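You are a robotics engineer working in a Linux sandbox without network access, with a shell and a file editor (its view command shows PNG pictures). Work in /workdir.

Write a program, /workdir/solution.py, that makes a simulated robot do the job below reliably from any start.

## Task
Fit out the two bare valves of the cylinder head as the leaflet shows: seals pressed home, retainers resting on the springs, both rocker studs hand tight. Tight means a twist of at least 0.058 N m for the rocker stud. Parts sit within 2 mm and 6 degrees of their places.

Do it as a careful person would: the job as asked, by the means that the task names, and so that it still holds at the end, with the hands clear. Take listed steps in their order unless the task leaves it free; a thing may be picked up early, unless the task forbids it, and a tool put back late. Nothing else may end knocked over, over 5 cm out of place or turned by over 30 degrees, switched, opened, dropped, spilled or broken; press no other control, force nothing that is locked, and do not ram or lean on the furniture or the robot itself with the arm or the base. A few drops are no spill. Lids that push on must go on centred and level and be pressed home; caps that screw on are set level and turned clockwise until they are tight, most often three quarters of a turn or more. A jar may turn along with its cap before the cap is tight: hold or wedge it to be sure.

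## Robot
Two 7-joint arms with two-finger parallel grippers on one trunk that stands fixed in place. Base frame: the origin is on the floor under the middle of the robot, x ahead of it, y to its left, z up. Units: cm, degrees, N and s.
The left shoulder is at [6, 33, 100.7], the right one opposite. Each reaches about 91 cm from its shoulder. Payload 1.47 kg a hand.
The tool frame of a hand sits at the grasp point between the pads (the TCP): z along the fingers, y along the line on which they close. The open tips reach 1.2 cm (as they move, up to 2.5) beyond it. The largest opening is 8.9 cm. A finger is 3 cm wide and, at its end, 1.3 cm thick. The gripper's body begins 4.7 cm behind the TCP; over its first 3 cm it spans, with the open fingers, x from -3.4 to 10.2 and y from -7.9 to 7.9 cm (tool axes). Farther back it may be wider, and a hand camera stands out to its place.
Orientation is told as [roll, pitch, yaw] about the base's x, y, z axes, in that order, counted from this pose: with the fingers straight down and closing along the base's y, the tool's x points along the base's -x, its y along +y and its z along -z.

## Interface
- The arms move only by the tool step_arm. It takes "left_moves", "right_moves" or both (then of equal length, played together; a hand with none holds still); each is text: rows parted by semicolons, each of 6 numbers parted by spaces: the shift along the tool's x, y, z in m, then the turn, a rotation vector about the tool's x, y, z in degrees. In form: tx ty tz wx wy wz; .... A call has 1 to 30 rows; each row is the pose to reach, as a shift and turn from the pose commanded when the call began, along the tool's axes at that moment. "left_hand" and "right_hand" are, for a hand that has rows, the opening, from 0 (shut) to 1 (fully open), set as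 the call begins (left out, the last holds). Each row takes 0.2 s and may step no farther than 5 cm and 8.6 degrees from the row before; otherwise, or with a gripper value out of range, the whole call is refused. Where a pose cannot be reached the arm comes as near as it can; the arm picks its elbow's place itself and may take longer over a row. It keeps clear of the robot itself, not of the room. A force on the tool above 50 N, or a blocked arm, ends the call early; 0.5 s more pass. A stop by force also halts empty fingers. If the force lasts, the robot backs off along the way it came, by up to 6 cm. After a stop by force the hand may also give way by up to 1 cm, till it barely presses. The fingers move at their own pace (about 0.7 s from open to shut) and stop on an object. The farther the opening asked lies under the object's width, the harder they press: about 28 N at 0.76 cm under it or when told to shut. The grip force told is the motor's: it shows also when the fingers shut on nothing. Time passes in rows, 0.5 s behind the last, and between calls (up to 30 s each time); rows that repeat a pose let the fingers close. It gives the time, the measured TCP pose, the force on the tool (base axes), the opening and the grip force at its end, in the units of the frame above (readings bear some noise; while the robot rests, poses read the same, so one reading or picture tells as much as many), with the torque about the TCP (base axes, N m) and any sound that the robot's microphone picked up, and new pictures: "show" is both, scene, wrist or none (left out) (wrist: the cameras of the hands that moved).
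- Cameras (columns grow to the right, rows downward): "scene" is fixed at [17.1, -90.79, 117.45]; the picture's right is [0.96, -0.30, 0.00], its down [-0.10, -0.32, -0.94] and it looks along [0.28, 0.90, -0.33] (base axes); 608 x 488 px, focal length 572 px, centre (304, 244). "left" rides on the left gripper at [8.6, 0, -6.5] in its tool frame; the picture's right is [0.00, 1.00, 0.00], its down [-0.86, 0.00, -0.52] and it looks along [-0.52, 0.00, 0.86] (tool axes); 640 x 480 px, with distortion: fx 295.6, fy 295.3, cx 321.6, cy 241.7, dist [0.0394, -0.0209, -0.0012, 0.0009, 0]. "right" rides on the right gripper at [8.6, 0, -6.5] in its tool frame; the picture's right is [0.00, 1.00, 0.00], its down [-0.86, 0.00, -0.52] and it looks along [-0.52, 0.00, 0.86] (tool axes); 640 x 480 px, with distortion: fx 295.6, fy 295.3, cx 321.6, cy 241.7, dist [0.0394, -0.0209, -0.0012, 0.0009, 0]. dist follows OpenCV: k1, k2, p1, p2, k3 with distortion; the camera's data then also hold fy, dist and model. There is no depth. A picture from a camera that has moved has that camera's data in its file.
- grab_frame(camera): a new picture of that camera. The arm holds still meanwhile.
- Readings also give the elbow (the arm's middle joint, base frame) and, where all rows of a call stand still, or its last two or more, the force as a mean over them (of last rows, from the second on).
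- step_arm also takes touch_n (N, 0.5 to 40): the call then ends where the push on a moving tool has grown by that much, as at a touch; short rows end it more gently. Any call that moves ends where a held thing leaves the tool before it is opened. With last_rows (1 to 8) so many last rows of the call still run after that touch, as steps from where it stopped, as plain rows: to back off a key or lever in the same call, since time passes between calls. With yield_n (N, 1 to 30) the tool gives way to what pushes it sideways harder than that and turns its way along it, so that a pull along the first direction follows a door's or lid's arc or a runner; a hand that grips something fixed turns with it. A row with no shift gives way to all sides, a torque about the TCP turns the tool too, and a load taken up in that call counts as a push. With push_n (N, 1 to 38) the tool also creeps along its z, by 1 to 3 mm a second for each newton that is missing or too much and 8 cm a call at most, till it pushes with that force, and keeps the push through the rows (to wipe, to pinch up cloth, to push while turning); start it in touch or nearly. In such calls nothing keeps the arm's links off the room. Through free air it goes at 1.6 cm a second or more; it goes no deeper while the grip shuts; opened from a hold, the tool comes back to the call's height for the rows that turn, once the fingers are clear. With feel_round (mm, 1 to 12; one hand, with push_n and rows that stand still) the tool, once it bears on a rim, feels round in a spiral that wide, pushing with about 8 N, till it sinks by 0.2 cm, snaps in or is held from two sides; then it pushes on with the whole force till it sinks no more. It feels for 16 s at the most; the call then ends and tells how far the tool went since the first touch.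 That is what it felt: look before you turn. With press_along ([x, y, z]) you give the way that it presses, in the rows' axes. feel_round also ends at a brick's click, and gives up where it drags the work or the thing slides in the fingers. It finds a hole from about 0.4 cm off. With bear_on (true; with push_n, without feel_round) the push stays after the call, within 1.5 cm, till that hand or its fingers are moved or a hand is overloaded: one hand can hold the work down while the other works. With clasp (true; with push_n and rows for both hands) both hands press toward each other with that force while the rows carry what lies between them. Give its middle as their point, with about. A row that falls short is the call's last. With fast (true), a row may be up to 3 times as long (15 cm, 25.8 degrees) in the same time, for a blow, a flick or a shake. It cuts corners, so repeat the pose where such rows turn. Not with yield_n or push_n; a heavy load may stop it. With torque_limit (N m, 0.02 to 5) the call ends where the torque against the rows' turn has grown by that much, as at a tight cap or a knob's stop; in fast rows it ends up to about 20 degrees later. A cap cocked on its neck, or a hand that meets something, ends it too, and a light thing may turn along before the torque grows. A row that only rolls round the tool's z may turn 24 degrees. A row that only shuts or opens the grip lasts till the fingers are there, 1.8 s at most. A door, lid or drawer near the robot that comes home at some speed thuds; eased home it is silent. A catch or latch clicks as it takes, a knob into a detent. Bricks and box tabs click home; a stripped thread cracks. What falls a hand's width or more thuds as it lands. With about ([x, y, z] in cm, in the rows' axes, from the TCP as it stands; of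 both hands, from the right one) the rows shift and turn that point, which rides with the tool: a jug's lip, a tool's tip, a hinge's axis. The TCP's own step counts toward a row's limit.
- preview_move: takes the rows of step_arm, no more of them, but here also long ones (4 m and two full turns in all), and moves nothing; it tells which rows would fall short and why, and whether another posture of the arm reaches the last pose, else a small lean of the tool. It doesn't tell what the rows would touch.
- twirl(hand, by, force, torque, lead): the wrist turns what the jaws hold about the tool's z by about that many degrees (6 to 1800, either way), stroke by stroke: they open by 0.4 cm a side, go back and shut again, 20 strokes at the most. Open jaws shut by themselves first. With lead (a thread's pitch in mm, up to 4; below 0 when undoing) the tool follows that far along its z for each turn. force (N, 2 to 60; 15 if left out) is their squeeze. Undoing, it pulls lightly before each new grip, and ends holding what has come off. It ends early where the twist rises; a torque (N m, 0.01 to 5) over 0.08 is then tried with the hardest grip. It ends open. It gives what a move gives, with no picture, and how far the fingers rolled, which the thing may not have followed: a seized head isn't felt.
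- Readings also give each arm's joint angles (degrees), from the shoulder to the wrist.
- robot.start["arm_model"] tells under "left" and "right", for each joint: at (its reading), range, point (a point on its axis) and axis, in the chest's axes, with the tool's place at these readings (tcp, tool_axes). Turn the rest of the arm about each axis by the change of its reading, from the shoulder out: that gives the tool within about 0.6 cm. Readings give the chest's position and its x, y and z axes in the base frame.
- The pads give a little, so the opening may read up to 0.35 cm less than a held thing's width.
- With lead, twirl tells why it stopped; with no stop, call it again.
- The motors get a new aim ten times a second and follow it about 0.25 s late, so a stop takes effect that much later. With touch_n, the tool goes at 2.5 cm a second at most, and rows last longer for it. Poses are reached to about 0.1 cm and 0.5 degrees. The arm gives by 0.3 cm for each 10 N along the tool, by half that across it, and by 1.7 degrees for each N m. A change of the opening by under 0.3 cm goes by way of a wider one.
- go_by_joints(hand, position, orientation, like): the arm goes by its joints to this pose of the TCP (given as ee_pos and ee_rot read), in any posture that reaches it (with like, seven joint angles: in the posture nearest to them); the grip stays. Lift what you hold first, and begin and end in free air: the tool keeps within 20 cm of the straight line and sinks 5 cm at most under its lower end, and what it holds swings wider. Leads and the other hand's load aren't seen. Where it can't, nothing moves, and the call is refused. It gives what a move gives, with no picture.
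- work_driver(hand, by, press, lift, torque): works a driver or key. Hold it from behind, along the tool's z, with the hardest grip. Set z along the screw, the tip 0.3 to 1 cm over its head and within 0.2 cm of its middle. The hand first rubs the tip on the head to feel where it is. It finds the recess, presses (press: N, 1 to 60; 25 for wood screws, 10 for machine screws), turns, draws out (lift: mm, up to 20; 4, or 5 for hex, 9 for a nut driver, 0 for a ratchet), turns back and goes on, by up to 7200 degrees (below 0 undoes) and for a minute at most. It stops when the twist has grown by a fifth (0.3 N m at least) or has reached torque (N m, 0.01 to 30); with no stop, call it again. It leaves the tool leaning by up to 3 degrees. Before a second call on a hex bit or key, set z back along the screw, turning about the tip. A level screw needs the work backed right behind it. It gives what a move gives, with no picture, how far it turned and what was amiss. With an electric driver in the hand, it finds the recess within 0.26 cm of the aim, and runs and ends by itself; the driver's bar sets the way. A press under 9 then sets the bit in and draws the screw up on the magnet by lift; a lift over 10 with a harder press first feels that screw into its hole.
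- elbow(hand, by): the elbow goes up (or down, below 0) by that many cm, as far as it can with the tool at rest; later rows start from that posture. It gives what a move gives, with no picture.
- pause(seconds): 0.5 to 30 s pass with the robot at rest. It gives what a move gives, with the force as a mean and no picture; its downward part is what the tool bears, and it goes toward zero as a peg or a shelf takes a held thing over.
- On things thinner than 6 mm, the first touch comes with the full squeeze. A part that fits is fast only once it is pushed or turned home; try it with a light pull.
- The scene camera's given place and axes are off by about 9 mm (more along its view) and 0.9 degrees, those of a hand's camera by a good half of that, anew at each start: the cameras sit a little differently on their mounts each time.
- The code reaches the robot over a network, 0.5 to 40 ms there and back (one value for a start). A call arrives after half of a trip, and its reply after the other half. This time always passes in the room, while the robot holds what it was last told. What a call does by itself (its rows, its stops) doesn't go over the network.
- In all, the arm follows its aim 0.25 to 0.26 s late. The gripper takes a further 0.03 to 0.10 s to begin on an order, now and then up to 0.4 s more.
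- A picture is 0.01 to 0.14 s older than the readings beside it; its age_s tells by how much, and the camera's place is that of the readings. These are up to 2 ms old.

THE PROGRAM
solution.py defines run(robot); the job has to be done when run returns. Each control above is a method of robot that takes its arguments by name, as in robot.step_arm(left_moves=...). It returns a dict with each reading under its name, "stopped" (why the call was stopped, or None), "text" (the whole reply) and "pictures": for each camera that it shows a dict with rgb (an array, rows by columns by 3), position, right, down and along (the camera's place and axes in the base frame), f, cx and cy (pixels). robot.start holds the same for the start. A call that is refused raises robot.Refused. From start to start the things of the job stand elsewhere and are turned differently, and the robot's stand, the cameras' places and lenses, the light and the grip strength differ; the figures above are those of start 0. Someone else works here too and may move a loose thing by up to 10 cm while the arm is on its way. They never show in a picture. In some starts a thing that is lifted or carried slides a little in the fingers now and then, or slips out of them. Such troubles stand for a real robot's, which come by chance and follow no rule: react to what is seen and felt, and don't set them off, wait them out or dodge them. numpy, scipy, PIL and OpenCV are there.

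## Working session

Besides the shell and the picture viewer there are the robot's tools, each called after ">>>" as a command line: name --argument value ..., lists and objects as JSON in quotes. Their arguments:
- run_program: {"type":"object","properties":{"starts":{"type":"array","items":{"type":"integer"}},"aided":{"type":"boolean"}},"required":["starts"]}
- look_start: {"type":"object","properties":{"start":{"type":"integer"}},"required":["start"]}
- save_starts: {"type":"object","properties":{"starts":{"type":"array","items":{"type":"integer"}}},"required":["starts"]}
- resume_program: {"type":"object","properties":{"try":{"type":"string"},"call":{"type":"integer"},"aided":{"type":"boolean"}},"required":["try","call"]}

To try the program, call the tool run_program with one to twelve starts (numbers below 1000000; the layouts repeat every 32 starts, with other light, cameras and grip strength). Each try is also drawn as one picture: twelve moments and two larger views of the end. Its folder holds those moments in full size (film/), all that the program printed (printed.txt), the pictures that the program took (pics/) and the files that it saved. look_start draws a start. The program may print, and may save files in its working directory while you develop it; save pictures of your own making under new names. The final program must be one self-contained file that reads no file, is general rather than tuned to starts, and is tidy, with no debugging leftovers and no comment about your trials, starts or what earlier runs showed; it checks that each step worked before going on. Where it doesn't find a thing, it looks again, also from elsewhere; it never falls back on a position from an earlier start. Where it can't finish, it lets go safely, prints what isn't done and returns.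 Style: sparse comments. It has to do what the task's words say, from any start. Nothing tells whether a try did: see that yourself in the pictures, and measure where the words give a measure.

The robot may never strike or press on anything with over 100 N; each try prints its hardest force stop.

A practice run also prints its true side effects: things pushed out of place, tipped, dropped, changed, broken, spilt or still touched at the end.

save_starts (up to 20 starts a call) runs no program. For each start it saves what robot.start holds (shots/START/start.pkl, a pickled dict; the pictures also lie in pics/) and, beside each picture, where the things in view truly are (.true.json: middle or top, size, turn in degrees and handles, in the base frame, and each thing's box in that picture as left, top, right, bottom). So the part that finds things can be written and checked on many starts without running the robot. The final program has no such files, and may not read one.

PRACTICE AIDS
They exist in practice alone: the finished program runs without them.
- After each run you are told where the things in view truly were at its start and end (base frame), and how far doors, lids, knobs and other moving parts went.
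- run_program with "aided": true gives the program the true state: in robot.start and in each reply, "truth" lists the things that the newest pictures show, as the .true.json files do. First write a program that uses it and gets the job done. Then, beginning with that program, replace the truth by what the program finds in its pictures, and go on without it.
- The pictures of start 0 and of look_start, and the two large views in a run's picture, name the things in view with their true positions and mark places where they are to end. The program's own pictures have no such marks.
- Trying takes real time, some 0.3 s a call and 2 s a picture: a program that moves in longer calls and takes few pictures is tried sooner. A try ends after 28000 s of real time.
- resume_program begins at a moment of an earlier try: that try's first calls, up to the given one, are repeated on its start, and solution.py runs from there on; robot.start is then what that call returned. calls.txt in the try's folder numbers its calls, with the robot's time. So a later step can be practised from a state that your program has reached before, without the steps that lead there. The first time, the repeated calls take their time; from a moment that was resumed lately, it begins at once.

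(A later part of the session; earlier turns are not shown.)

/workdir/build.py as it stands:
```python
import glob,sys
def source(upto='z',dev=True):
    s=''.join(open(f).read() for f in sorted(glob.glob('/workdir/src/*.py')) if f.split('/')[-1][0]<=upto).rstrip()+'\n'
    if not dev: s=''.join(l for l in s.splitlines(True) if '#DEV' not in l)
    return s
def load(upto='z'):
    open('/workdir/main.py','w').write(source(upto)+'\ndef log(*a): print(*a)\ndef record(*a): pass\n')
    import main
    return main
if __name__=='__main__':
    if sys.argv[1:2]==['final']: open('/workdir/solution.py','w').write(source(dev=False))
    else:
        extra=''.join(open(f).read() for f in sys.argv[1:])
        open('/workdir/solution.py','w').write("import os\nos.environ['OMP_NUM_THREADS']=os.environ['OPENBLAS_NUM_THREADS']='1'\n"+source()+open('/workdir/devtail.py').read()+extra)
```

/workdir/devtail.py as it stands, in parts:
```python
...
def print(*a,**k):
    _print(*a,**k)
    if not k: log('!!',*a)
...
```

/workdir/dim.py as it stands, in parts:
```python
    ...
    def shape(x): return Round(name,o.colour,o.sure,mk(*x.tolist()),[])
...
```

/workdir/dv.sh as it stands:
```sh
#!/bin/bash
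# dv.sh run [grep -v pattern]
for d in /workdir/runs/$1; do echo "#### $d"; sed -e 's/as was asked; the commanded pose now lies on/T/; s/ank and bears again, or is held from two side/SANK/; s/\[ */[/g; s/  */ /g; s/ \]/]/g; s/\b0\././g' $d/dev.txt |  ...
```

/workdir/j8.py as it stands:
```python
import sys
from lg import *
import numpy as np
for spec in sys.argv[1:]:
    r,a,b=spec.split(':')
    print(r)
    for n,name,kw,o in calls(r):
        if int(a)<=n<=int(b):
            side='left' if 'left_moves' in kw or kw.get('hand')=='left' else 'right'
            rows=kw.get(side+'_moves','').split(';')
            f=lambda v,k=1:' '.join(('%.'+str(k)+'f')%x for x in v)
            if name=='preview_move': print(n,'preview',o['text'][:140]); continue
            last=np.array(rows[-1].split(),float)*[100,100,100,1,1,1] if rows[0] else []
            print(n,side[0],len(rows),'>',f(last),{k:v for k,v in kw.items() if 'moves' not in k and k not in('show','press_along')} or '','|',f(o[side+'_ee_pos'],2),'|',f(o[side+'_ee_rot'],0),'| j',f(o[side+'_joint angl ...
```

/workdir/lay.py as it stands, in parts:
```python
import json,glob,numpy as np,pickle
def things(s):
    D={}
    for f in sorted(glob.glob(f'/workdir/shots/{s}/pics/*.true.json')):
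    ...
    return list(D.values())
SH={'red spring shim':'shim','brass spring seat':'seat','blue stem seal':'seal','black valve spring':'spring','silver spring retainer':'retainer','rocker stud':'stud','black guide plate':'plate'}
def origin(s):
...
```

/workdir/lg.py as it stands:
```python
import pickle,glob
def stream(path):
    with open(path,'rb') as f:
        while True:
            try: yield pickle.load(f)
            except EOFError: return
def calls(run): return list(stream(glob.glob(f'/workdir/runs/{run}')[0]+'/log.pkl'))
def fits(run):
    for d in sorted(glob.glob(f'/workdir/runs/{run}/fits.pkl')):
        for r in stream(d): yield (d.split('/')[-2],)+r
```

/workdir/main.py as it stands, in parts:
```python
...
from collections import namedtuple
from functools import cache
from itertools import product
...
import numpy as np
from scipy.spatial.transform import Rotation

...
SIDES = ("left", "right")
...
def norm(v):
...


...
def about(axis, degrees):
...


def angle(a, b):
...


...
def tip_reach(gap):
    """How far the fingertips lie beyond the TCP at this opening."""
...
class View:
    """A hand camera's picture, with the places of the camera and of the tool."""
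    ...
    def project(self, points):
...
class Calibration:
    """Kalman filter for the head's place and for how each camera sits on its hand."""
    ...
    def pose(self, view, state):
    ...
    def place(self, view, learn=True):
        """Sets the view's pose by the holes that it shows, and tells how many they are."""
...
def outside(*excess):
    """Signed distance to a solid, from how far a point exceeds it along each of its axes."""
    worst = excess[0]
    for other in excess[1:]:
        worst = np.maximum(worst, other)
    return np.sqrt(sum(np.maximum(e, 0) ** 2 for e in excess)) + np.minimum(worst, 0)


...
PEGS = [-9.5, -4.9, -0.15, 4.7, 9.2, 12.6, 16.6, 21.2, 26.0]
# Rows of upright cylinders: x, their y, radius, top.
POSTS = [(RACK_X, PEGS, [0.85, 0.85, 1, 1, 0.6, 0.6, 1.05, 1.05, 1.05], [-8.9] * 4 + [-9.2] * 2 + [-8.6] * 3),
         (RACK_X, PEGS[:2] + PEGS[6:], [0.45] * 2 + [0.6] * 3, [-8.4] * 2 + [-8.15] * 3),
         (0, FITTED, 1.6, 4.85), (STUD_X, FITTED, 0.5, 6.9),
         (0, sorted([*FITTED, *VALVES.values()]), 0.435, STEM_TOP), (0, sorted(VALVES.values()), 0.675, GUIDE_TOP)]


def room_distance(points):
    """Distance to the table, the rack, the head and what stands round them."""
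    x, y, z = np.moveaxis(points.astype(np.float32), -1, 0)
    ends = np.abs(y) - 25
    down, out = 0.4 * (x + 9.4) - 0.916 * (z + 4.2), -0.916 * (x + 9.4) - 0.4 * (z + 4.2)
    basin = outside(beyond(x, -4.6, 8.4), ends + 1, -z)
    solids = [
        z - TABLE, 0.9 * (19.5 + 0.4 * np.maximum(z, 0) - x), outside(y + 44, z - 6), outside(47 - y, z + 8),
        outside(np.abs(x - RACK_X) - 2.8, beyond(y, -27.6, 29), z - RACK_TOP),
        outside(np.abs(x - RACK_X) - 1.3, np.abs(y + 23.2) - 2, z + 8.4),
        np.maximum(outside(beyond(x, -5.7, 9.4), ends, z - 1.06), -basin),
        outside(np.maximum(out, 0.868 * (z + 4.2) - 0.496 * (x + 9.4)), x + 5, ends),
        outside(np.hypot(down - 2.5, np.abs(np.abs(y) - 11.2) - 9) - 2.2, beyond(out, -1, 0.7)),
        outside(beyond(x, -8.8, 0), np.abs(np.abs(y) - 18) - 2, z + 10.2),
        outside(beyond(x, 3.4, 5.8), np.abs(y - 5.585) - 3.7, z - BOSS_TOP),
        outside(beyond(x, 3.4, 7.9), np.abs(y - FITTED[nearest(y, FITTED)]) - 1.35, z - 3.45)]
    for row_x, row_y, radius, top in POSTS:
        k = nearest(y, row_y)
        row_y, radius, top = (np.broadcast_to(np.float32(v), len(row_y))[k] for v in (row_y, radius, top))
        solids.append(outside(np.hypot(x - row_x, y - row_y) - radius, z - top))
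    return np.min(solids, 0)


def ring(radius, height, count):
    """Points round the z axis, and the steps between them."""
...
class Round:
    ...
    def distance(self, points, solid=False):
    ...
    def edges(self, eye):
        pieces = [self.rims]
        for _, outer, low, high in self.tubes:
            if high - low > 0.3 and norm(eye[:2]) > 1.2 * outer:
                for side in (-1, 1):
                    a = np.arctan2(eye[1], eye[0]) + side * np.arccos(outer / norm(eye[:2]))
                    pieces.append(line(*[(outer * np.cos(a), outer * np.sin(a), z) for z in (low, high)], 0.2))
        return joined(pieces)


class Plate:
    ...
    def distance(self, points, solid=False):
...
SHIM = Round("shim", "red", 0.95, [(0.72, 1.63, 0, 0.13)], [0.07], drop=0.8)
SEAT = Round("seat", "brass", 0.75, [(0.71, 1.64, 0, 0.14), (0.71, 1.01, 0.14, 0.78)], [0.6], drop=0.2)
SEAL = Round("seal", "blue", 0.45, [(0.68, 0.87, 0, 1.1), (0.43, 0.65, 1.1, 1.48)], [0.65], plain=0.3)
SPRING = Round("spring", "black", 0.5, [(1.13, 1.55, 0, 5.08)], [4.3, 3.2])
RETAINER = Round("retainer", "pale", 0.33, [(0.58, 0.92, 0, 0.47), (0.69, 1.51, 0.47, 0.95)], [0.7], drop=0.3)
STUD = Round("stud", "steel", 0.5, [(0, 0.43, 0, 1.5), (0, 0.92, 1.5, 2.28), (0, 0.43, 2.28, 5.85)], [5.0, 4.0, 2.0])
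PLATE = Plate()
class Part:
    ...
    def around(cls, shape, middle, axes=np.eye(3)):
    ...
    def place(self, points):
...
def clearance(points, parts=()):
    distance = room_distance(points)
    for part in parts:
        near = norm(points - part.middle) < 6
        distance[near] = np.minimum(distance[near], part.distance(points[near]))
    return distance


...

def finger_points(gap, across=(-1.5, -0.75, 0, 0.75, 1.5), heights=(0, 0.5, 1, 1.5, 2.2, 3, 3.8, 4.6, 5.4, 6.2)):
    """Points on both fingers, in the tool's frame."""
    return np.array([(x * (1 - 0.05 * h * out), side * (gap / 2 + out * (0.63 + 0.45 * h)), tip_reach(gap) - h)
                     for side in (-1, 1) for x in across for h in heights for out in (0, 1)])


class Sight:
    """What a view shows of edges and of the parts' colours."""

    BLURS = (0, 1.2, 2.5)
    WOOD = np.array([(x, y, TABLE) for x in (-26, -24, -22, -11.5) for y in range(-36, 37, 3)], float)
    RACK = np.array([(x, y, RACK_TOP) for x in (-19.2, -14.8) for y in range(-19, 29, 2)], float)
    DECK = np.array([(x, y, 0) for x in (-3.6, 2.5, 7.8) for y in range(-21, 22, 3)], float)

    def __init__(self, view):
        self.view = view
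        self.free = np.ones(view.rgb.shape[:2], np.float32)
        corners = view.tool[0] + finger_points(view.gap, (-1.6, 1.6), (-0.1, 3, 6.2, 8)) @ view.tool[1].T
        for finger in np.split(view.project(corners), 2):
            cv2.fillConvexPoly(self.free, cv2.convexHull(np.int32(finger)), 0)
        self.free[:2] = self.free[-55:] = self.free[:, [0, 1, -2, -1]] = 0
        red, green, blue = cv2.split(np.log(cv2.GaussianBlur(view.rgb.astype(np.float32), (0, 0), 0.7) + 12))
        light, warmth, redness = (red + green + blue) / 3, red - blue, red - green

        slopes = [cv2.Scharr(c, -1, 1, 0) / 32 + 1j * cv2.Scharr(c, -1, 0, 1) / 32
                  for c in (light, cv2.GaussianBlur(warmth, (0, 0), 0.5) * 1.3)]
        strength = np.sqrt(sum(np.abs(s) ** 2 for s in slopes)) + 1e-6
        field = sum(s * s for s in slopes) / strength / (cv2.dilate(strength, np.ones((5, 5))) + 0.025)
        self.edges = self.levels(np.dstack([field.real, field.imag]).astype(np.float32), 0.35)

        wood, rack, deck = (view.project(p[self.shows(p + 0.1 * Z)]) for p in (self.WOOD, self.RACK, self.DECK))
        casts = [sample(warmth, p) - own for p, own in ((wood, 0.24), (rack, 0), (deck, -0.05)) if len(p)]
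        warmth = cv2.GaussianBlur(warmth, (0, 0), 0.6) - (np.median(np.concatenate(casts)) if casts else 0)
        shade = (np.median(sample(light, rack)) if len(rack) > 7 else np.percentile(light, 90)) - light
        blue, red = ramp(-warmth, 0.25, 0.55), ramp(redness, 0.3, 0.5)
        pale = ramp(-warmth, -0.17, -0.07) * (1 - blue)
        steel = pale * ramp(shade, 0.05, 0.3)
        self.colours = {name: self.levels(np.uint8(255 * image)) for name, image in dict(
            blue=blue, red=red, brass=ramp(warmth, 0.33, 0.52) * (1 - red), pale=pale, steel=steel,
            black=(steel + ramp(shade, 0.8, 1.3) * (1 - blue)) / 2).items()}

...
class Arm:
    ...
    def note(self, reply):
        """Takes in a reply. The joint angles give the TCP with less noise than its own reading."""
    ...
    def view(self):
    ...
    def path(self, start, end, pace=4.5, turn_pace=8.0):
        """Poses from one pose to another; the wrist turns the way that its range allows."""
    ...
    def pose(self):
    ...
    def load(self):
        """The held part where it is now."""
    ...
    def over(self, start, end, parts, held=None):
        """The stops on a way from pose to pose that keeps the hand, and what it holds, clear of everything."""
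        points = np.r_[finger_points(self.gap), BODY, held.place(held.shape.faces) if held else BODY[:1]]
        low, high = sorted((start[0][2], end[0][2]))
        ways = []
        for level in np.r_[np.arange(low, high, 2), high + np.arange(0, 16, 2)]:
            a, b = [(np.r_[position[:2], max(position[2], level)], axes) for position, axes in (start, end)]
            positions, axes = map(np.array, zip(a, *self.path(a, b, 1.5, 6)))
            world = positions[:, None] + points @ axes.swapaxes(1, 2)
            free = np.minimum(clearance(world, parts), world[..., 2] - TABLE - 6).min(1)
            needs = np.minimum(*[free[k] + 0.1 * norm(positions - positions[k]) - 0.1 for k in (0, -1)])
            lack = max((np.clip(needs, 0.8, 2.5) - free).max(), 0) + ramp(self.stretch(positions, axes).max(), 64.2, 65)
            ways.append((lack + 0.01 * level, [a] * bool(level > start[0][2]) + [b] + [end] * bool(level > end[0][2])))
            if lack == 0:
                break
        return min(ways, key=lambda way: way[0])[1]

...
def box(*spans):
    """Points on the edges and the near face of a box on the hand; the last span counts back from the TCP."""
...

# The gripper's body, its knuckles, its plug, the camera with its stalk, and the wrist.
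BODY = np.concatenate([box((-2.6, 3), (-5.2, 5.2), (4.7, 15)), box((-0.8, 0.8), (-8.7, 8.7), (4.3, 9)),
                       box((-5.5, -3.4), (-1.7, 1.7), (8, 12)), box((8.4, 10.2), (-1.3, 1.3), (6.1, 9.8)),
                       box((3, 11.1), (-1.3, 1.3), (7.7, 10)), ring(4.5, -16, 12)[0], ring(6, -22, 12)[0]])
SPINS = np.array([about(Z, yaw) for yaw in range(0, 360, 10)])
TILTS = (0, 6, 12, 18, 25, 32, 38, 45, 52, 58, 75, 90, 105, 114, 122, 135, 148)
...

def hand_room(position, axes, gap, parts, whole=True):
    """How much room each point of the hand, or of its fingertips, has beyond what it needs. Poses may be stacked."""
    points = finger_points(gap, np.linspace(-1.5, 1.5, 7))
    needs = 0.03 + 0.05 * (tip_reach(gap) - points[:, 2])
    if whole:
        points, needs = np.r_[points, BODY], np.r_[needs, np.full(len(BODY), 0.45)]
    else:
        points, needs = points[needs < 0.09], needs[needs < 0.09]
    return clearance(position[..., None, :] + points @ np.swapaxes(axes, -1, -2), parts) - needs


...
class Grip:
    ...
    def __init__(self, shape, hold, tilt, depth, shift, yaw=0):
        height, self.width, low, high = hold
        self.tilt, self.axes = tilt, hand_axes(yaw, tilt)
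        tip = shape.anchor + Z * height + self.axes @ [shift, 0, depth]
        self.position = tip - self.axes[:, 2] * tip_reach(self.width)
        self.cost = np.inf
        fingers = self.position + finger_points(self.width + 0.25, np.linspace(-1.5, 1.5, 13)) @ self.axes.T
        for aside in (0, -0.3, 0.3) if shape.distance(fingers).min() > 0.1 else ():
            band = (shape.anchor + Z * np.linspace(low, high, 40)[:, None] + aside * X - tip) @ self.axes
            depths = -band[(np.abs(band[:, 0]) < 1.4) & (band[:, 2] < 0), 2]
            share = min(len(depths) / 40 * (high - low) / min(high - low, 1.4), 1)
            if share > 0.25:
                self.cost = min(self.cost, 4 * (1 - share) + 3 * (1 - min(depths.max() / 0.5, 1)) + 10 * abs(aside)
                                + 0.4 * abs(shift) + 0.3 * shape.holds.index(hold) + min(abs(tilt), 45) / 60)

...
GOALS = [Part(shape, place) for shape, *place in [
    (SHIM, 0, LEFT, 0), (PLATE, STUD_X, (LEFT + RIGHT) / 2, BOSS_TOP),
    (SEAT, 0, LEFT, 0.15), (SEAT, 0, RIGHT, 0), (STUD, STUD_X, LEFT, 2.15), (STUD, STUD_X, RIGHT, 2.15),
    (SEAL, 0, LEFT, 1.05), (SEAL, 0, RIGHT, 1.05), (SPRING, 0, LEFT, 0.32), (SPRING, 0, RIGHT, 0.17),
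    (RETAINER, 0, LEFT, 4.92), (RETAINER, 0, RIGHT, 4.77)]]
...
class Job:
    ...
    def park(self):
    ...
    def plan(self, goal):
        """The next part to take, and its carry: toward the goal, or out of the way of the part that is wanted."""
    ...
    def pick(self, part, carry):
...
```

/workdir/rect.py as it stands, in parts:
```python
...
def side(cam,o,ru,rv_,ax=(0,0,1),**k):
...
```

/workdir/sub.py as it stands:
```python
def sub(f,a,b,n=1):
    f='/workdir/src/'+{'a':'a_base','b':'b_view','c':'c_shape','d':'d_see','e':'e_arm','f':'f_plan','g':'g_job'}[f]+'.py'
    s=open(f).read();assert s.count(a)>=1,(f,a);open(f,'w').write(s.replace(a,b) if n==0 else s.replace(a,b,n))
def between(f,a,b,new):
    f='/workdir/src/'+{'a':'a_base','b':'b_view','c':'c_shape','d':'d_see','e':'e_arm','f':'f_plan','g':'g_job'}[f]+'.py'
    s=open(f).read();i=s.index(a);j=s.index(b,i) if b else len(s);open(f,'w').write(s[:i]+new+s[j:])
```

```bash
cd /workdir && python3 j8.py 023_start100:348:352 023_start137:287:291 023_start116:203:204 023_start159:50:55 | cut -c1-200; cat t10.py; ./dv.sh 023_start159 | grep -E '^(6[4-9][0-9]|7[0-9][0-9]) ' | grep -v -E ' low | held '; ./dv.sh 023_start116 | grep -E '^(35[0-9]) '
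```

```text
023_start100
348 l 4 > -0.0 -0.1 0.7 0.3 0.1 0.0 {'touch_n': 3} | 68.82 3.58 89.46 | 0 -0 -166 | j 27 54 -4 48 3 78 38 | F -0.2 0.2 0.6 g 2.65 row 3 (left hand): the force on the tool changed by as much as w 
349 l 1 > -0.0 -0.0 -0.5 0.0 -0.0 0.0  | 68.82 3.75 89.97 | -0 -0 -166 | j 27 54 -4 48 3 79 38 | F 0.4 1.5 -0.2 g 2.65  
350 l 1 > -0.0 -0.0 -0.1 0.0 -0.0 -0.0 {'touch_n': 4} | 68.81 3.61 90.02 | -0 -0 -166 | j 27 54 -4 47 3 79 38 | F -0.4 -0.3 0.0 g 2.65  
351 l 1 > 0.0 0.0 0.0 0.0 0.0 0.0 {'left_hand': 0.0} | 68.81 3.73 90.24 | 0 0 -166 | j 27 54 -4 48 3 79 38 | F -0.1 -0.3 3.2 g 0.93  
352 l 1 > 0.0 0.0 0.0 0.0 0.0 0.0 {'left_hand': 0.16067415730337078} | 68.73 3.65 90.19 | 0 0 -166 | j 27 54 -4 48 3 79 38 | F 0.4 0.1 0.4 g 1.45  
023_start137
287 r 4 > -0.0 0.0 0.8 0.2 -0.1 -0.2 {'touch_n': 3} | 58.76 -1.17 89.53 | 0 0 -166 | j 24 32 9 85 -5 63 20 | F -0.8 0.1 1.3 g 2.56 row 3 (right hand): the force on the tool changed by as much as  
288 r 1 > 0.0 0.0 -0.5 -0.0 0.0 -0.0  | 58.74 -1.25 90.03 | 0 0 -166 | j 24 32 9 85 -5 64 20 | F 0.0 0.1 -1.0 g 2.56  
289 r 1 > 0.0 0.0 -0.1 -0.0 0.0 0.0 {'touch_n': 4} | 58.85 -1.24 90.08 | 0 0 -166 | j 24 32 9 85 -5 64 20 | F 0.3 0.1 0.6 g 2.56  
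290 r 1 > 0.0 0.0 0.0 0.0 0.0 0.0 {'right_hand': 0.0} | 58.83 -1.32 90.13 | 0 0 -166 | j 24 32 9 85 -5 64 20 | F 0.4 -3.3 -0.1 g 0.92  
291 r 1 > 0.0 0.0 0.0 0.0 0.0 0.0 {'right_hand': 0.1595505617977528} | 58.81 -1.19 90.12 | 0 0 -166 | j 24 32 9 84 -5 64 20 | F 0.2 0.1 1.3 g 1.45  
023_start116
203 r 3 > 1.5 -0.0 -4.8 0.0 0.0 0.0  | 69.99 -1.89 96.84 | -0 18 -80 | j 15 62 22 25 -3 90 -75 | F -0.1 -0.4 -0.4 g 1.93  
204 r 4 > -4.0 -0.5 -0.9 0.9 -11.5 -4.8 {'right_hand': 0.21348314606741572} | 69.98 -1.89 96.82 | -0 18 -80 | j 15 62 22 25 -3 90 -75 | F 1.0 0.5 -0.4 g 1.93  
023_start159
50 l 5 > -0.1 0.0 1.2 0.0 -0.1 -0.0 {'touch_n': 3} | 34.61 -30.98 78.29 | 0 6 -161 | j 54 63 27 54 -33 68 100 | F 0.1 -0.5 0.8 g 7.83  
51 l 1 > 0.0 0.0 0.0 0.0 0.0 0.0 {'left_hand': 0.0} | 34.57 -30.97 78.37 | 0 6 -161 | j 54 63 27 54 -33 68 100 | F 1.0 -0.1 0.0 g 6.59  
52 l 3 > 0.7 0.0 -5.9 0.2 0.3 0.1  | 34.66 -30.85 84.15 | 0 7 -161 | j 56 60 27 51 -31 75 98 | F -0.7 1.5 -0.9 g 6.59  
53 l 12 > 30.4 -18.8 -5.2 -2.3 -1.1 19.0  | 34.65 -30.78 94.73 | 0 7 -161 | j 64 64 20 23 -25 95 90 | F 0.9 -1.1 -0.8 g 6.59  
54 l 1 > 0.2 0.0 -1.4 0.0 0.0 -0.0 {'touch_n': 8} | 34.56 -30.74 95.27 | -0 7 -161 | j 64 63 18 24 -23 95 90 | F 0.3 -0.5 -1.5 g 6.59  
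55 l 9 > 1.0 -30.3 16.1 -2.4 -1.1 18.9  | 27.31 -1.19 79.58 | 0 5 -180 | j 33 5 26 145 -15 28 72 | F 0.7 0.3 -0.7 g 6.59  
import build;build.load()
from main import *
from lay import things,origin,SH
import pickle,sys,time,os,types
SHP=dict(shim=SHIM,plate=PLATE,seat=SEAT,stud=STUD,seal=SEAL,spring=SPRING,retainer=RETAINER)
def parts(s):
    if os.path.exists(f'v/det{s}.pkl') and len(d:=pickle.load(open(f'v/det{s}.pkl','rb')))==12:
        return [Part(SHP[n.split()[-1]],a,b) for n,a,b in d]
    out=[]
    for t in things(s):
        if t['name'] in SH:
            sh=SHP[SH[t['name']]];c=np.array(t['centre'])-origin(s)
            if sh is PLATE: ax=about(Z,t['yaw']+90);out.append(Part(sh,c-ax@[1.1,0,.6],ax));continue
            h=0 if t['tilt']>50 and c[0]>-17 else 180 if t['tilt']>50 else 90
            if s==26 and sh is SEAL: h=20
            if sh.height<1 and t['tilt']: h=-90 if min(PEGS,key=lambda y:abs(y-c[1]))>c[1] else 90
            out.append(Part.around(sh,c+[0,0,.03],about(Z,h)@about(Y,t['tilt'])))
    return out
def goals():
    L,R=VALVES.values();G=[(SHIM,0,L,0),(PLATE,STUD_X,(L+R)/2,BOSS_TOP),(SEAT,0,L,.15),(SEAT,0,R,0),(STUD,STUD_X,L,2.15),(STUD,STUD_X,R,2.15)]
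    G+=[(sh,0,y,z+.15*(y==L and sh is not SEAL)) for sh,z in((SEAL,1.13),(SPRING,.17),(RETAINER,4.77)) for y in (L,R)]
    return [Part(g[0],g[1:]) for g in G]
def desc(c):
    g=c.grip;tilt=g.tilt;tip=g.position+g.axes[:,2]*tip_reach(g.width)
    a=g.pose(c.part,c.pick.spin);b=g.pose(c.target.part,c.place.spin)
    return '%s%s b%d e%.1f/%.1f c%.1f(%.1f,%.1f,%.1f) t%d'%(c.part.shape.name[:4],c.arm.side[0].upper(),tilt,tip[2],tip[0],c.cost,g.cost,c.pick.cost,c.place.cost,angle(a[1][:,2],-Z))
if __name__=='__main__':
  for s in map(int,sys.argv[1:]):
    st=pickle.load(open(f'shots/{s}/start.pkl','rb'));V=[View(st,k) for k in SIDES];st['arm_model']=pickle.load(open('runs/011_start1/arm_model.pkl','rb'))
    cal=Calibration(np.r_[origin(s),0],V);rb=types.SimpleNamespace(start=st)
    arms=[Arm(rb,k,cal) for k in SIDES];loose=parts(s);fitted=[];out=[];t0=time.time()
    for goal in goals():
        sh=goal.shape;T=[Target(goal,sh.drop,0,True)]+[Target(Part(SEAL,goal.position+Z*3),0,2.5,True)]*(sh is SEAL)
        for k in range(5):
            c=None
            for p in sorted([p for p in loose if p.shape is sh],key=lambda p:(p.position[2]<0,p.lean>35)):
                t1=time.time()
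                if c:=Planner(arms,[q for q in loose+fitted if q is not p]).route(p,T):break
            if not c: out.append('NONE '+sh.name);break
            loose.remove(p)
            if c.cost>4 or time.time()-t1>15 or c.target.part is not goal or len(sys.argv)<4: out.append(desc(c)+('' if c.target.part is goal else '->%s l%d'%(np.round(c.target.part.middle),c.target.part.lean))+' %.0fs'%(time.time()-t1))
            if c.target.part is goal: break
            loose.append(c.target.part)
        fitted.append(Part(sh,goal.position-Z*1.1*(sh is STUD)))
    print(s,'%.0fs'%(time.time()-t0),' | '.join(out),flush=True)
643 1384 put down [-.12 -.04 -.04] T [. . .04] l89
645 1386 plan == seal [-24.1 4. -10.3] right b-25 e-.2/-.7 c6.1(1.2,3.4,1.2) t65 gap1.3 way2 
653 1418 pick seal h4 s0.67 d [.21 -.02 -.] at [-23.39 3.41 -10.33] l90.6 ERR [-.01 -.06 -.04] l90
655 1422 pick off [-.03 -.03 .06] False
656 1423 grip 2.09/1.74 26.9 [.1, -.2, .0]
671 1456 SLID .93 [-.07 .02 .19] 7
672 1457 SLID .96 [-.07 .02 .21] 0
679 1466 placed seal h8 s0.92 d [-.02 . .01] at [-.01 3.22 1.06] l0.9 ERR [-.02 .02 -.] l0
679 1466 plan == spring [-23.9 -11.7 -8.7] left b0 e3.4/.0 c0.4(.0,.0,.1) t0 gap1.3 way2 
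685 1480 pick spring h3 s1.01 d [-.01 -.02 -.01] at [-23.92 -11.74 -11.22] l0.2 ERR [-.01 -.03 .02] l0
687 1484 pick off [.08 -.04 -.06] False
688 1486 grip 3.20/3.10 26.4 [.2, .0, .0]
690 1489 !! the spring slipped from the fingers
704 1524 survey [2, 2, 12, 9, 2, 1, 3, 4, 14, 11, 2, 4] [50.39 -8.95 84.19] ring0.71 iner0.51 iner0.48 ring0.72
704 1524 plan == spring [-10.8 8.2 -9.7] right b-45 e3.2/.0 c4.0(1.1,1.6,1.4) t44 gap1.3 way2 
706 1557 pick spring h5 s0.59 d [-.01 -.06 .] at [-13.33 8.03 -9.77] l87.9 ERR [. -.1 .03] l90
708 1561 pick off [.07 -.05 .09] False
709 1562 grip 3.08/3.10 27.1 [.2, .7, .5]
713 1572 SLID .74 [.15 -.23 -.03] 1
714 1573 SLID .73 [.14 -.23 -.05] 1
721 1588 placed spring h4 s0.58 d [.05 .02 -.08] at [.06 7.93 .24] l1.2 ERR [.05 -.12 -.12] l180
721 1588 !! there is no way to take the spring
738 1655 survey [8, 5, 14, 13, 6, 3, 4, 4, 15, 15, 5, 8] [50.39 -8.95 84.19] iner0.52 iner0.46
738 1655 !! no spring is in sight
759 1726 survey [6, 3, 15, 10, 4, 2, 4, 6, 14, 16, 6, 6] [50.39 -8.95 84.2] iner0.44 iner0.41
759 1726 !! no spring is in sight
777 1783 survey [4, 4, 15, 13, 4, 3, 1, 3, 10, 15, 2, 4] [50.39 -8.95 84.2] iner0.49 iner0.44 ring0.73
777 1783 !! there is no way to take the spring
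795 1852 survey [2, 2, 12, 9, 2, 1, 4, 2, 11, 14, 4, 3] [50.39 -8.95 84.19] iner0.51 iner0.47 ring0.72
795 1852 !! there is no way to take the spring
350 686 low [-.05 .04 -.11] SANK snap [.5, .5, .0] T [. .05 .01] l0
352 688 placed seal h4 s1.07 d [-.01 .01 .] at [-.02 7.98 1.05] l1.3 ERR [-.01 -.04 -.01] l0
352 688 plan == seal [-22.1 -16.7 -10.4] right b0 e0.1/.0 c1.9(.6,.8,.5) t0 gap1.3 way2 
354 693 pick seal h1 s1.06 d [.02 -.01 -.] at [-22.08 -16.73 -11.18] l0.4 ERR [.03 -.03 .06] l0
357 698 pick off [.07 .03 .7] True
358 700 !! the fingers met something on their way to the seal
```

```bash
cd /workdir
python3 - <<'E'
from sub import *
between('d','def finger_points(','class Sight:','')
sub('d','''        corners = view.tool[0] + finger_points(view.gap, (-1.6, 1.6), (-0.1, 3, 6.2, 8)) @ view.tool[1].T
        for finger in np.split(view.project(corners), 2):
            cv2.fillConvexPoly(self.free, cv2.convexHull(np.int32(finger)), 0)
''','''        for side in (-1, 1):
            corners = [(x, side * (view.gap / 2 + out), tip_reach(view.gap) - height)
                       for x in (-1.6, 1.6) for out, height in ((0, -0.1), (0.6, -0.1), (0, 8), (4, 8))]
            cv2.fillConvexPoly(self.free, cv2.convexHull(np.int32(view.project(view.tool[0] + corners @ view.tool[1].T))), 0)
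''')
sub('f','''# The gripper's body, its knuckles, its plug, the camera with its stalk, and the wrist.
BODY = np.concatenate([box((-2.6, 3), (-5.2, 5.2), (4.7, 15)), box((-0.8, 0.8), (-8.7, 8.7), (4.3, 9)),
                       box((-5.5, -3.4), (-1.7, 1.7), (8, 12)), box((8.4, 10.2), (-1.3, 1.3), (6.1, 9.8)),
                       box((3, 11.1), (-1.3, 1.3), (7.7, 10)), ring(4.5, -16, 12)[0], ring(6, -22, 12)[0]])
''','''# A finger's edges, from its tip up to its heel: half its width, how far out from the pad, how far from the tip.
FINGER = ([(1.5, out, 0) for out in (0, 0.5, 1.05)] + [(1.5, out, h) for out in (0, 1.3) for h in (0.4, 1, 1.6, 2.3, 3)]
          + [(1.78, out, h) for out in (0.2, 1.8) for h in (3.6, 4.6, 5.8)] + [(1.78, 1, 3.6)]
          + [(0.9, 2.4, 4.1), (0.9, 3, 4.1), (0.9, 3.6, 4.1), (0.9, 3.9, 4.5), (0.9, 3.9, 5.5), (0.9, 3.7, 6.6)])
# The gripper's body, its plug, the camera with its stalk, and the wrist.
BODY = np.concatenate([box((-2.6, 3), (-5.2, 5.2), (4.7, 15)), box((-5.5, -3.4), (-1.7, 1.7), (8, 12)),
                       box((8.4, 10.2), (-1.3, 1.3), (6.1, 9.8)), box((3, 11.1), (-1.3, 1.3), (7.7, 10)),
                       ring(4.5, -16, 12)[0], ring(6, -22, 12)[0]])
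''')
sub('f','''def hand_room(position''','''def finger_points(gap, spacing=0.5):
    """Points on both fingers, in the tool's frame."""
    return finger_outline(spacing) + np.outer(np.sign(finger_outline(spacing)[:, 1]), Y) * gap / 2 + tip_reach(gap) * Z


@cache
def finger_outline(spacing):
    return np.array([(x, side * (out + 1e-6), -height) for half, out, height in FINGER for side in (-1, 1)
                     for x in np.linspace(-half, half, 1 + round(2 * half / spacing / (1 + (height > 2) / 2)))])


def hand_room(position''')
sub('f','finger_points(gap, np.linspace(-1.5, 1.5, 7))','finger_points(gap)')
sub('f','finger_points(self.width + 0.25, np.linspace(-1.5, 1.5, 13))','finger_points(self.width + 0.25, 0.25)')
sub('e','finger_points(self.gap), BODY','finger_points(self.gap, 1), BODY')
E
cat > t10.py <<'E'
import os
os.environ['OMP_NUM_THREADS']=os.environ['OPENBLAS_NUM_THREADS']='1'
from main import *
from lay import things,origin,SH
import pickle,sys,time,types
SHP=dict(shim=SHIM,plate=PLATE,seat=SEAT,stud=STUD,seal=SEAL,spring=SPRING,retainer=RETAINER)
def parts(s):
    if os.path.exists(f'v/det{s}.pkl') and len(d:=pickle.load(open(f'v/det{s}.pkl','rb')))==12:
        return [Part(SHP[n.split()[-1]],a,b) for n,a,b in d]
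    out=[]
    for t in things(s):
        if t['name'] in SH:
            sh=SHP[SH[t['name']]];c=np.array(t['centre'])-origin(s)
            if sh is PLATE: ax=about(Z,t['yaw']+90);out.append(Part(sh,c-ax@[1.1,0,.6],ax));continue
            h=0 if t['tilt']>50 and c[0]>-17 else 180 if t['tilt']>50 else 90
            if s==26 and sh is SEAL: h=20
            if sh.height<1 and t['tilt']: h=-90 if min(PEGS,key=lambda y:abs(y-c[1]))>c[1] else 90
            out.append(Part.around(sh,c+[0,0,.03],about(Z,h)@about(Y,t['tilt'])))
    return out
def desc(c):
    g=c.grip;tilt=g.tilt;tip=g.position+g.axes[:,2]*tip_reach(g.width)
    a=g.pose(c.part,c.pick.spin);b=g.pose(c.target.part,c.place.spin)
    return '%s%s b%d e%.1f/%.1f c%.1f(%.1f,%.1f,%.1f) t%d'%(c.part.shape.name[:4],c.arm.side[0].upper(),tilt,tip[2],tip[0],c.cost,g.cost,c.pick.cost,c.place.cost,angle(a[1][:,2],-Z))
def setup(s):
    st=pickle.load(open(f'shots/{s}/start.pkl','rb'));V=[View(st,k) for k in SIDES];st['arm_model']=pickle.load(open('runs/011_start1/arm_model.pkl','rb'))
    job=Job(types.SimpleNamespace(start=st));job.calibration=cal=Calibration(np.r_[origin(s),0],V)
    for a in job.arms: a.calibration=cal;a.note(a.reply)
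    job.loose=parts(s);job.in_reach=lambda *a:True
    return job
if __name__=='__main__':
  import main;main.log=lambda *a:None;main.describe=lambda c:''
  for s in map(int,sys.argv[1:]):
    job=setup(s);out=[];t0=time.time()
    for goal in GOALS:
        sh=goal.shape
        for k in range(5):
            t1=time.time()
            try: p,c=job.plan(goal)
            except Lost as e:
                p=[p for p in job.loose if p.shape is sh][0];out.append('NONE %s %s l%d'%(sh.name,np.round(p.middle,1),p.lean));job.loose.remove(p);break
            job.loose.remove(p)
            if c.cost>5 or time.time()-t1>25 or not c.target.final or len(sys.argv)<4: out.append(desc(c)+('' if c.target.final else '->l%d'%(c.target.part.lean))+' %.0fs'%(time.time()-t1))
            if c.target.final: break
            job.loose.append(c.target.part)
        job.fitted[goal]=Part(sh,goal.position)
        if goal is GOALS[5]:
            for g in GOALS[4:6]: job.fitted[g].position[2]-=1.1
    print(s,'%.0fs'%(time.time()-t0),' | '.join(out),flush=True)
E
python3 -c "import build;build.load()"; (python3 t10.py $(seq 0 2 31) > /tmp/e.txt 2>&1 &) ; timeout 560 python3 t10.py $(seq 1 2 31) > /tmp/o.txt 2>&1; sort -n /tmp/e.txt /tmp/o.txt
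```

```text
                                                         ~~~~^^^^^^
                                                         ~~~~^^^^^^
    job=setup(s);out=[];t0=time.time()
    job=setup(s);out=[];t0=time.time()
    st=pickle.load(open(f'shots/{s}/start.pkl','rb'));V=[View(st,k) for k in SIDES];st['arm_model']=pickle.load(open('runs/011_start1/arm_model.pkl','rb'))
    st=pickle.load(open(f'shots/{s}/start.pkl','rb'));V=[View(st,k) for k in SIDES];st['arm_model']=pickle.load(open('runs/011_start1/arm_model.pkl','rb'))
  File "/workdir/t10.py", line 25, in setup
  File "/workdir/t10.py", line 25, in setup
  File "/workdir/t10.py", line 33, in <module>
  File "/workdir/t10.py", line 33, in <module>
Traceback (most recent call last):
Traceback (most recent call last):
TypeError: View.__init__() missing 1 required positional argument: 'reading'
TypeError: View.__init__() missing 1 required positional argument: 'reading'
```

```bash
cd /workdir && python3 - <<'E'
s=open('t10.py').read()
s=s.replace("V=[View(st,k) for k in SIDES];st['arm_model']=pickle.load(open('runs/011_start1/arm_model.pkl','rb'))","st['arm_model']=pickle.load(open('runs/011_start1/arm_model.pkl','rb'))")
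s=s.replace("Calibration(np.r_[origin(s),0],V)","Calibration(np.r_[origin(s),0],[a.view() for a in job.arms])")
open('t10.py','w').write(s)
E
(python3 t10.py $(seq 0 2 31) > /tmp/e.txt 2>&1 &) ; timeout 570 python3 t10.py $(seq 1 2 31) > /tmp/o.txt 2>&1; sort -n /tmp/e.txt /tmp/o.txt
```

```text
0 33s studL b-32 e3.2/-0.7 c5.8(1.9,2.9,0.7) t64 10s
1 36s 
2 46s studL b18 e3.4/0.9 c3.0(1.0,1.4,0.3) t18 31s | sealR b32 e0.9/-1.0 c5.5(2.0,2.2,1.0) t32 6s
3 28s studR b-32 e3.2/-0.7 c5.7(1.9,2.8,0.7) t64 8s
4 29s 
5 83s NONE seal [ -9.1   0.6 -10.4] l0 | spriL b-32 e3.6/-0.1 c3.9(0.7,2.0,0.8) t57 60s
6 28s sealL b38 e1.1/-0.3 c11.4(5.4,2.2,1.2) t38->l0 10s
7 21s 
8 68s spriL b-38 e3.3/-0.4 c5.2(1.4,2.2,1.3) t52 53s
9 240s spriR b75 e3.1/-0.3 c7.9(1.1,1.2,0.2) t14->l90 177s | spriR b52 e4.0/-0.4 c4.1(0.8,1.2,1.9) t38 52s
10 73s sealR b6 e0.4/-0.0 c3.2(1.4,0.7,0.8) t6 36s
11 16s studR b-32 e4.2/-0.7 c5.9(1.9,3.1,0.6) t63 3s
12 91s studR b135 e2.9/0.5 c12.7(1.8,1.9,0.8) t39->l96 41s | studR b-58 e3.6/-0.2 c6.9(2.2,2.3,2.1) t38 8s | sealR b32 e0.9/0.2 c13.7(8.0,2.1,1.0) t32->l0 15s
13 91s studR b122 e2.6/0.0 c10.8(1.6,1.5,0.4) t26->l96 48s | studL b58 e3.6/0.2 c6.0(2.2,1.5,2.0) t38 8s
14 153s seatR b6 e0.4/-0.0 c6.5(3.0,0.2,2.1) t6 5s | sealR b12 e0.4/-1.1 c3.5(1.1,0.9,1.2) t11 33s | sealL b32 e0.9/-1.0 c5.1(2.0,1.7,1.0) t32 20s | spriR b-32 e3.6/-0.1 c4.3(0.7,2.1,1.1) t58 59s
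```

```bash
cd /workdir && sleep 200; sort -n /tmp/e.txt | tail -n +9; pkill -f t10.py; python3 -m cProfile -s tottime t10.py 8 2>&1 | head -24 | cut -c1-150
```

```text
16 81s seatR b6 e0.4/-0.0 c6.5(3.0,0.2,2.1) t5 4s | sealR b6 e0.4/-0.0 c3.0(1.4,0.6,0.7) t6 33s
18 59s seatL b6 e0.4/-0.0 c5.4(3.0,0.2,1.0) t6 5s | seatR b6 e0.4/-0.0 c6.5(3.0,0.3,1.9) t4 5s
20 31s 
22 28s 
8 87s shimR b0 e-0.4/0.0 c1.3(0.0,0.2,0.7) t0 1s | guidL b6 e0.6/1.6 c1.1(0.1,0.4,0.3) t6 1s | seatR b0 e0.3/0.0 c2.3(1.1,0.2,0.7) t0 1s | seatL b0 e0
         16204025 function calls (16093293 primitive calls) in 88.820 seconds

   Ordered by: internal time

   ncalls  tottime  percall  cumtime  percall filename:lineno(function)
   505169   15.851    0.000   15.851    0.000 {method 'reduce' of 'numpy.ufunc' objects}
    15139    9.480    0.001   33.883    0.002 main.py:285(room_distance)
    15139    9.102    0.001   75.611    0.005 main.py:455(clearance)
  2058969    6.078    0.000    6.078    0.000 main.py:264(<genexpr>)
   635129    5.706    0.000   15.287    0.000 main.py:259(outside)
   812800    3.953    0.000    3.953    0.000 main.py:267(beyond)
   635129    3.503    0.000    9.581    0.000 {built-in method builtins.sum}
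   213431    3.483    0.000   16.640    0.000 _linalg.py:2623(norm)
   105973    2.969    0.000    2.969    0.000 {method 'searchsorted' of 'numpy.ndarray' objects}
   363336    2.453    0.000    6.348    0.000 main.py:303(<genexpr>)
   272514    2.125    0.000    3.511    0.000 _stride_tricks_impl.py:340(_broadcast_to)
   157830    1.714    0.000   11.462    0.000 main.py:348(distance)
   200048    1.057    0.000    4.573    0.000 fromnumeric.py:69(_wrapreduction)
     9430    1.054    0.000   52.664    0.006 main.py:943(hand_room)
   168072    1.023    0.000    1.023    0.000 main.py:433(place)
    50481    1.022    0.000    1.767    0.000 function_base.py:26(linspace)
   166529    1.015    0.000    1.015    0.000 main.py:436(local)
    30772    0.810    0.000    0.810    0.000 {Rodrigues}
```

```bash
cd /workdir && python3 - <<'E'
from sub import *
sub('c','''def room_distance(points):
    """Distance to the table, the rack, the head and what stands round them."""
    x, y, z = np.moveaxis(points.astype(np.float32), -1, 0)
''','''CORNER, CELL = np.array([-30, -47, -12.2]), 0.25


@cache
def room():
    """A grid of distances to the table, the rack, the head and what stands round them."""
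    x, y, z = np.ix_(*[np.float32(low + CELL * np.arange(count)) for low, count in zip(CORNER, (208, 390, 96))])
''')
sub('c','''    return np.min(solids, 0)
''','''    return reduce(np.minimum, solids)


def room_distance(points):
    return map_coordinates(room(), np.moveaxis((points - CORNER) / CELL, -1, 0), order=1, mode="nearest")
''')
sub('c','''    worst = excess[0]
    for other in excess[1:]:
        worst = np.maximum(worst, other)
    return np.sqrt(sum(np.maximum(e, 0) ** 2 for e in excess)) + np.minimum(worst, 0)''','''    return np.sqrt(sum(np.maximum(e, 0) ** 2 for e in excess)) + np.minimum(reduce(np.maximum, excess), 0)''')
sub('c','''    for part in parts:
        near = norm(points - part.middle) < 6
        distance[near] = np.minimum(distance[near], part.distance(points[near]))
''','''    x, y, z = np.moveaxis(points, -1, 0).copy()
    for part in parts:
        middle, span = part.middle, max(part.shape.radius, part.shape.height / 2) + 2.5
        if (near := (np.abs(y - middle[1]) < span) & (np.abs(x - middle[0]) < span) & (z < middle[2] + span)).any():
            distance[near] = np.minimum(distance[near], part.distance(points[near]))
''')
sub('a','from functools import cache','from functools import cache, reduce')
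sub('a','from scipy.spatial','from scipy.ndimage import map_coordinates\nfrom scipy.spatial')
E
python3 -c "
import build;build.load()
from main import *
import time,resource;t=time.time();r=room();print(r.shape,r.dtype,time.time()-t,resource.getrusage(0).ru_maxrss/1e3)"; python3 -m cProfile -s tottime t10.py 8 2>&1 | head -18 | cut -c1-150
```

```text
(208, 390, 96) float64 5.882216930389404 783.196
8 35s shimR b0 e-0.4/0.0 c1.3(0.0,0.2,0.7) t0 6s | guidL b6 e0.6/1.6 c1.1(0.1,0.4,0.3) t6 1s | seatR b0 e0.3/0.0 c2.3(1.1,0.2,0.7) t0 1s | seatL b0 e0
         6395771 function calls (6284379 primitive calls) in 35.957 seconds

   Ordered by: internal time

   ncalls  tottime  percall  cumtime  percall filename:lineno(function)
    15285    6.307    0.000    6.307    0.000 {built-in method scipy.ndimage._nd_image.geometric_transform}
    15285    4.382    0.000   22.971    0.002 main.py:461(clearance)
    68635    3.782    0.000    5.881    0.000 main.py:260(outside)
    68636    1.501    0.000    1.501    0.000 {built-in method _functools.reduce}
     7536    1.270    0.000    4.913    0.001 main.py:975(__init__)
   349386    1.222    0.000    1.222    0.000 {method 'reduce' of 'numpy.ufunc' objects}
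    68635    1.110    0.000    1.791    0.000 {built-in method builtins.sum}
    50817    1.011    0.000    1.646    0.000 function_base.py:26(linspace)
    30840    0.936    0.000    0.936    0.000 {Rodrigues}
     9503    0.887    0.000   20.021    0.002 main.py:951(hand_room)
   127331    0.824    0.000    0.824    0.000 main.py:265(beyond)
   212521    0.682    0.000    0.682    0.000 main.py:262(<genexpr>)
```

```bash
cd /workdir && python3 - <<'E'
from sub import *
sub('c','''CORNER, CELL = np.array([-30, -47, -12.2]), 0.25


@cache
def room():
    """A grid of distances to the table, the rack, the head and what stands round them."""
    x, y, z = np.ix_(*[np.float32(low + CELL * np.arange(count)) for low, count in zip(CORNER, (208, 390, 96))])
''','''CORNER, CELL = np.array([-30, -47, -12.2]), 0.25


def room_model(x, y, z):
    """Distance to the table, the rack, the head and what stands round them."""
''')
sub('c','''def room_distance(points):
    return map_coordinates(room(),''','''@cache
def room_grid():
    xs, ys, zs = [low + CELL * np.arange(count) for low, count in zip(CORNER, (208, 390, 96))]
    return np.array([room_model(x, ys[:, None], zs) for x in xs], np.float32)


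def room_distance(points):
    return map_coordinates(room_grid(),''')
sub('c','''(np.broadcast_to(np.float32(v), len(row_y))[k] for v''','''(np.broadcast_to(v, len(row_y))[k] for v''')
sub('c','''1.05], [-8.9] * 4 + [-9.2] * 2 + [-8.6] * 3),''','''1.05], [-8.9] * 4 + [-9.2] * 2 + [-8.6] * 3),''')
E
sed -i 's/GUIDE_TOP)\]\n\n\nCORNER/X/' src/c_shape.py; python3 - <<'E'
s=open('/workdir/src/c_shape.py').read().replace('GUIDE_TOP)]\n\n\nCORNER','GUIDE_TOP)]\nCORNER');open('/workdir/src/c_shape.py','w').write(s)
E
python3 -c "
import build;build.load()
from main import *
import time,resource;t=time.time();r=room_grid();print(r.shape,r.dtype,time.time()-t,resource.getrusage(0).ru_maxrss/1e3)"
(python3 t10.py $(seq 24 2 31) 17 19 21 23 > /tmp/e.txt 2>&1 &) ; timeout 570 python3 t10.py 15 25 27 29 31 9 > /tmp/o.txt 2>&1; sleep 30; sort -n /tmp/e.txt /tmp/o.txt
```

```text
(208, 390, 96) float32 1.2161900997161865 179.484
9 86s spriR b75 e3.1/-0.3 c7.9(1.1,1.2,0.2) t14->l90 61s
15 58s NONE seal [ -7.8   7.5 -10.1] l61
17 26s studR b122 e2.6/0.0 c10.8(1.6,1.6,0.5) t25->l96 18s | studR b58 e3.6/0.2 c5.9(2.2,1.5,1.9) t38 2s
19 29s seatR b6 e0.4/-0.0 c6.5(3.0,0.2,2.2) t6 1s | studR b-32 e3.2/-0.7 c6.1(1.9,2.8,1.1) t64 2s
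21 14s 
23 31s studR b-32 e4.2/-0.7 c6.5(1.9,3.0,1.3) t63 2s | sealR b114 e1.7/0.1 c11.0(2.1,1.3,0.4) t24->l90 22s | sealL b-25 e-0.2/-0.7 c6.0(1.2,2.9,1.5) t65 2s
24 34s sealL b32 e0.9/-0.4 c9.0(3.5,2.4,0.9) t32 11s | sealR b-122 e-0.1/0.7 c13.1(1.8,2.1,1.5) t57->l90 18s | sealR b-25 e-0.2/-0.7 c6.5(1.2,3.2,1.7) t65 1s
25 45s sealR b32 e0.9/-0.4 c8.9(3.5,2.3,0.9) t32 8s
26 59s NONE seal [ -7.9   2.1 -10.3] l90
27 44s 
28 10s 
29 5s 
30 50s seatL b6 e0.4/-0.0 c5.8(3.0,0.6,1.0) t15 5s | seatR b6 e0.4/-0.0 c6.4(3.0,0.2,2.0) t5 4s | sealL b32 e0.9/-0.4 c9.6(3.5,3.0,0.9) t32 13s
31 32s sealL b122 e2.0/0.5 c17.1(5.0,2.5,1.1) t33->l90 11s | sealL b-38 e-0.1/-0.7 c7.2(2.6,1.9,2.1) t52 3s
```

```bash
cd /workdir && cat > t20.py <<'E'
from t10 import *
from lg import *
import cv2
tiles=[]
for s,run in((5,'013_start37'),(15,'013_start47'),(26,'013_start58')):
    p=max((p for p in parts(s) if p.shape is SEAL),key=lambda p:p.middle[0]);print(s,np.round(p.middle,2),np.round(p.axes[:,2],2),[ (t['centre'],t['tilt'],t['yaw'],t['size']) for t in things(s) if 'stem seal' in t['name']][:2],origin(s))
    print([(q.shape.name,np.round(q.middle,1).tolist()) for q in parts(s) if abs(q.middle[1]-p.middle[1])<9 and q is not p])
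E
python3 t20.py; cat data.py | head -30; cat t4.py | head -30
```

```text
5 [ -9.07   0.59 -10.43] [-0.  0.  1.] [([51.4, 6.6, 73.7], 0, -85.0, [1.8, 1.8, 1.5]), ([37.3, 5.9, 73.7], 0, -103.0, [1.8, 1.8, 1.5])] [60.5  6.  84.2]
[('seal', [-23.2, -0.1, -10.4]), ('seal', [-9.1, 0.6, -10.4]), ('stud', [-25.6, -7.8, -8.3]), ('retainer', [-17.0, -4.9, -8.5])]
15 [ -7.8    7.54 -10.1 ] [ 0.88 -0.01  0.47] [([29.7, 10.9, 73.7], 0, 124.0, [1.8, 1.8, 1.5]), ([47.7, -1.4, 74.1], 62, -66.0, [1.8, 1.8, 1.5])] [55.5 -9.  84.2]
[('seal', [-7.8, 7.5, -10.1]), ('seat', [-16.2, 12.9, -8.9])]
26 [ -7.9    2.1  -10.27] [0.94 0.34 0.  ] [([38.8, -10.7, 73.7], 0, -82.0, [1.8, 1.8, 1.5]), ([52.6, -11.9, 73.9], 90, -69.0, [1.8, 1.8, 1.5])] [ 60.5 -14.   84.2]
[('retainer', [-16.9, -3.2, -8.8]), ('seal', [-21.7, 3.3, -10.5]), ('seal', [-7.9, 2.1, -10.3]), ('stud', [-12.3, 0.6, -8.3])]
import pickle,glob,numpy as np,build
from lay import things,origin,SH
M=build.load()
def survey(d):
    L=pickle.load(open(d+'/log.pkl','rb'));st=L[0][2]
    V=[M.View(st,k) for k in M.SIDES]
    s=int(d.split('start')[1])%32
    cal=M.Calibration(np.r_[origin(s)+[.3,-.3,.2],0],V)
    for v in V[::-1]: cal.place(v)
    W=[]
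    for n,kw,o,t in L[1:]:
        for k in o.get('pictures',{}):
            v=M.View(o,k);cal.place(v);W.append(v)
    for v in W: v.holes=cal.place(v,learn=False)
    T=[(SH[t['name']],np.array(t['centre'])-origin(s),t['tilt'],t['yaw']) for t in things(s) if t['name'] in SH]
    return cal,W,T,s
D=sorted(glob.glob('/workdir/runs/013*'))+sorted(glob.glob('/workdir/runs/012*'))
import build;build.load()
from main import *
import sys,time,pickle
SV=pickle.load(open('surveys.pkl','rb'))
SHP=dict(shim=SHIM,seal=SEAL,seat=SEAT,plate=PLATE,spring=SPRING,stud=STUD,retainer=RETAINER)
only=[a for a in sys.argv[1:] if a in SHP]
for cal,W,T,s in [SV[int(k)] for k in sys.argv[1:] if k.isdigit()]:
    S=Search([Sight(v) for v in W]);taken=[];out=[];t0=time.time()
    for k,sh in SHP.items():
        n=1 if k in('shim','plate') else 2
        F=S.find(sh,n,taken)
        for p in F[:n]:
            c=p.middle if sh.round else p.place(np.array([1.1,0,.6]))
            t=min([t for t in T if t[0]==k],key=lambda t:norm(t[1]-c));e=c-t[1]
            if norm(e)>.2 or abs(p.lean-t[2])>4 or t[2]>40 or p.score<sh.sure+.06: out.append('%s[%.2f e%s l%d/%d h%d/%d]'%(k,p.score,np.round(e,2),p.lean,t[2],np.degrees(np.arctan2(p.axes[1,2],p.axes[0,2])),t[3]))
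        if len(F)<n: out.append('MISSING '+k)
        taken+=[p for p in F[:n] if p.score>sh.sure]
    print(s,'%.0fs'%(time.time()-t0),*out)
    pickle.dump([(p.shape.name,p.position,p.axes) for p in taken],open(f'v/det{s}.pkl','wb'))
```

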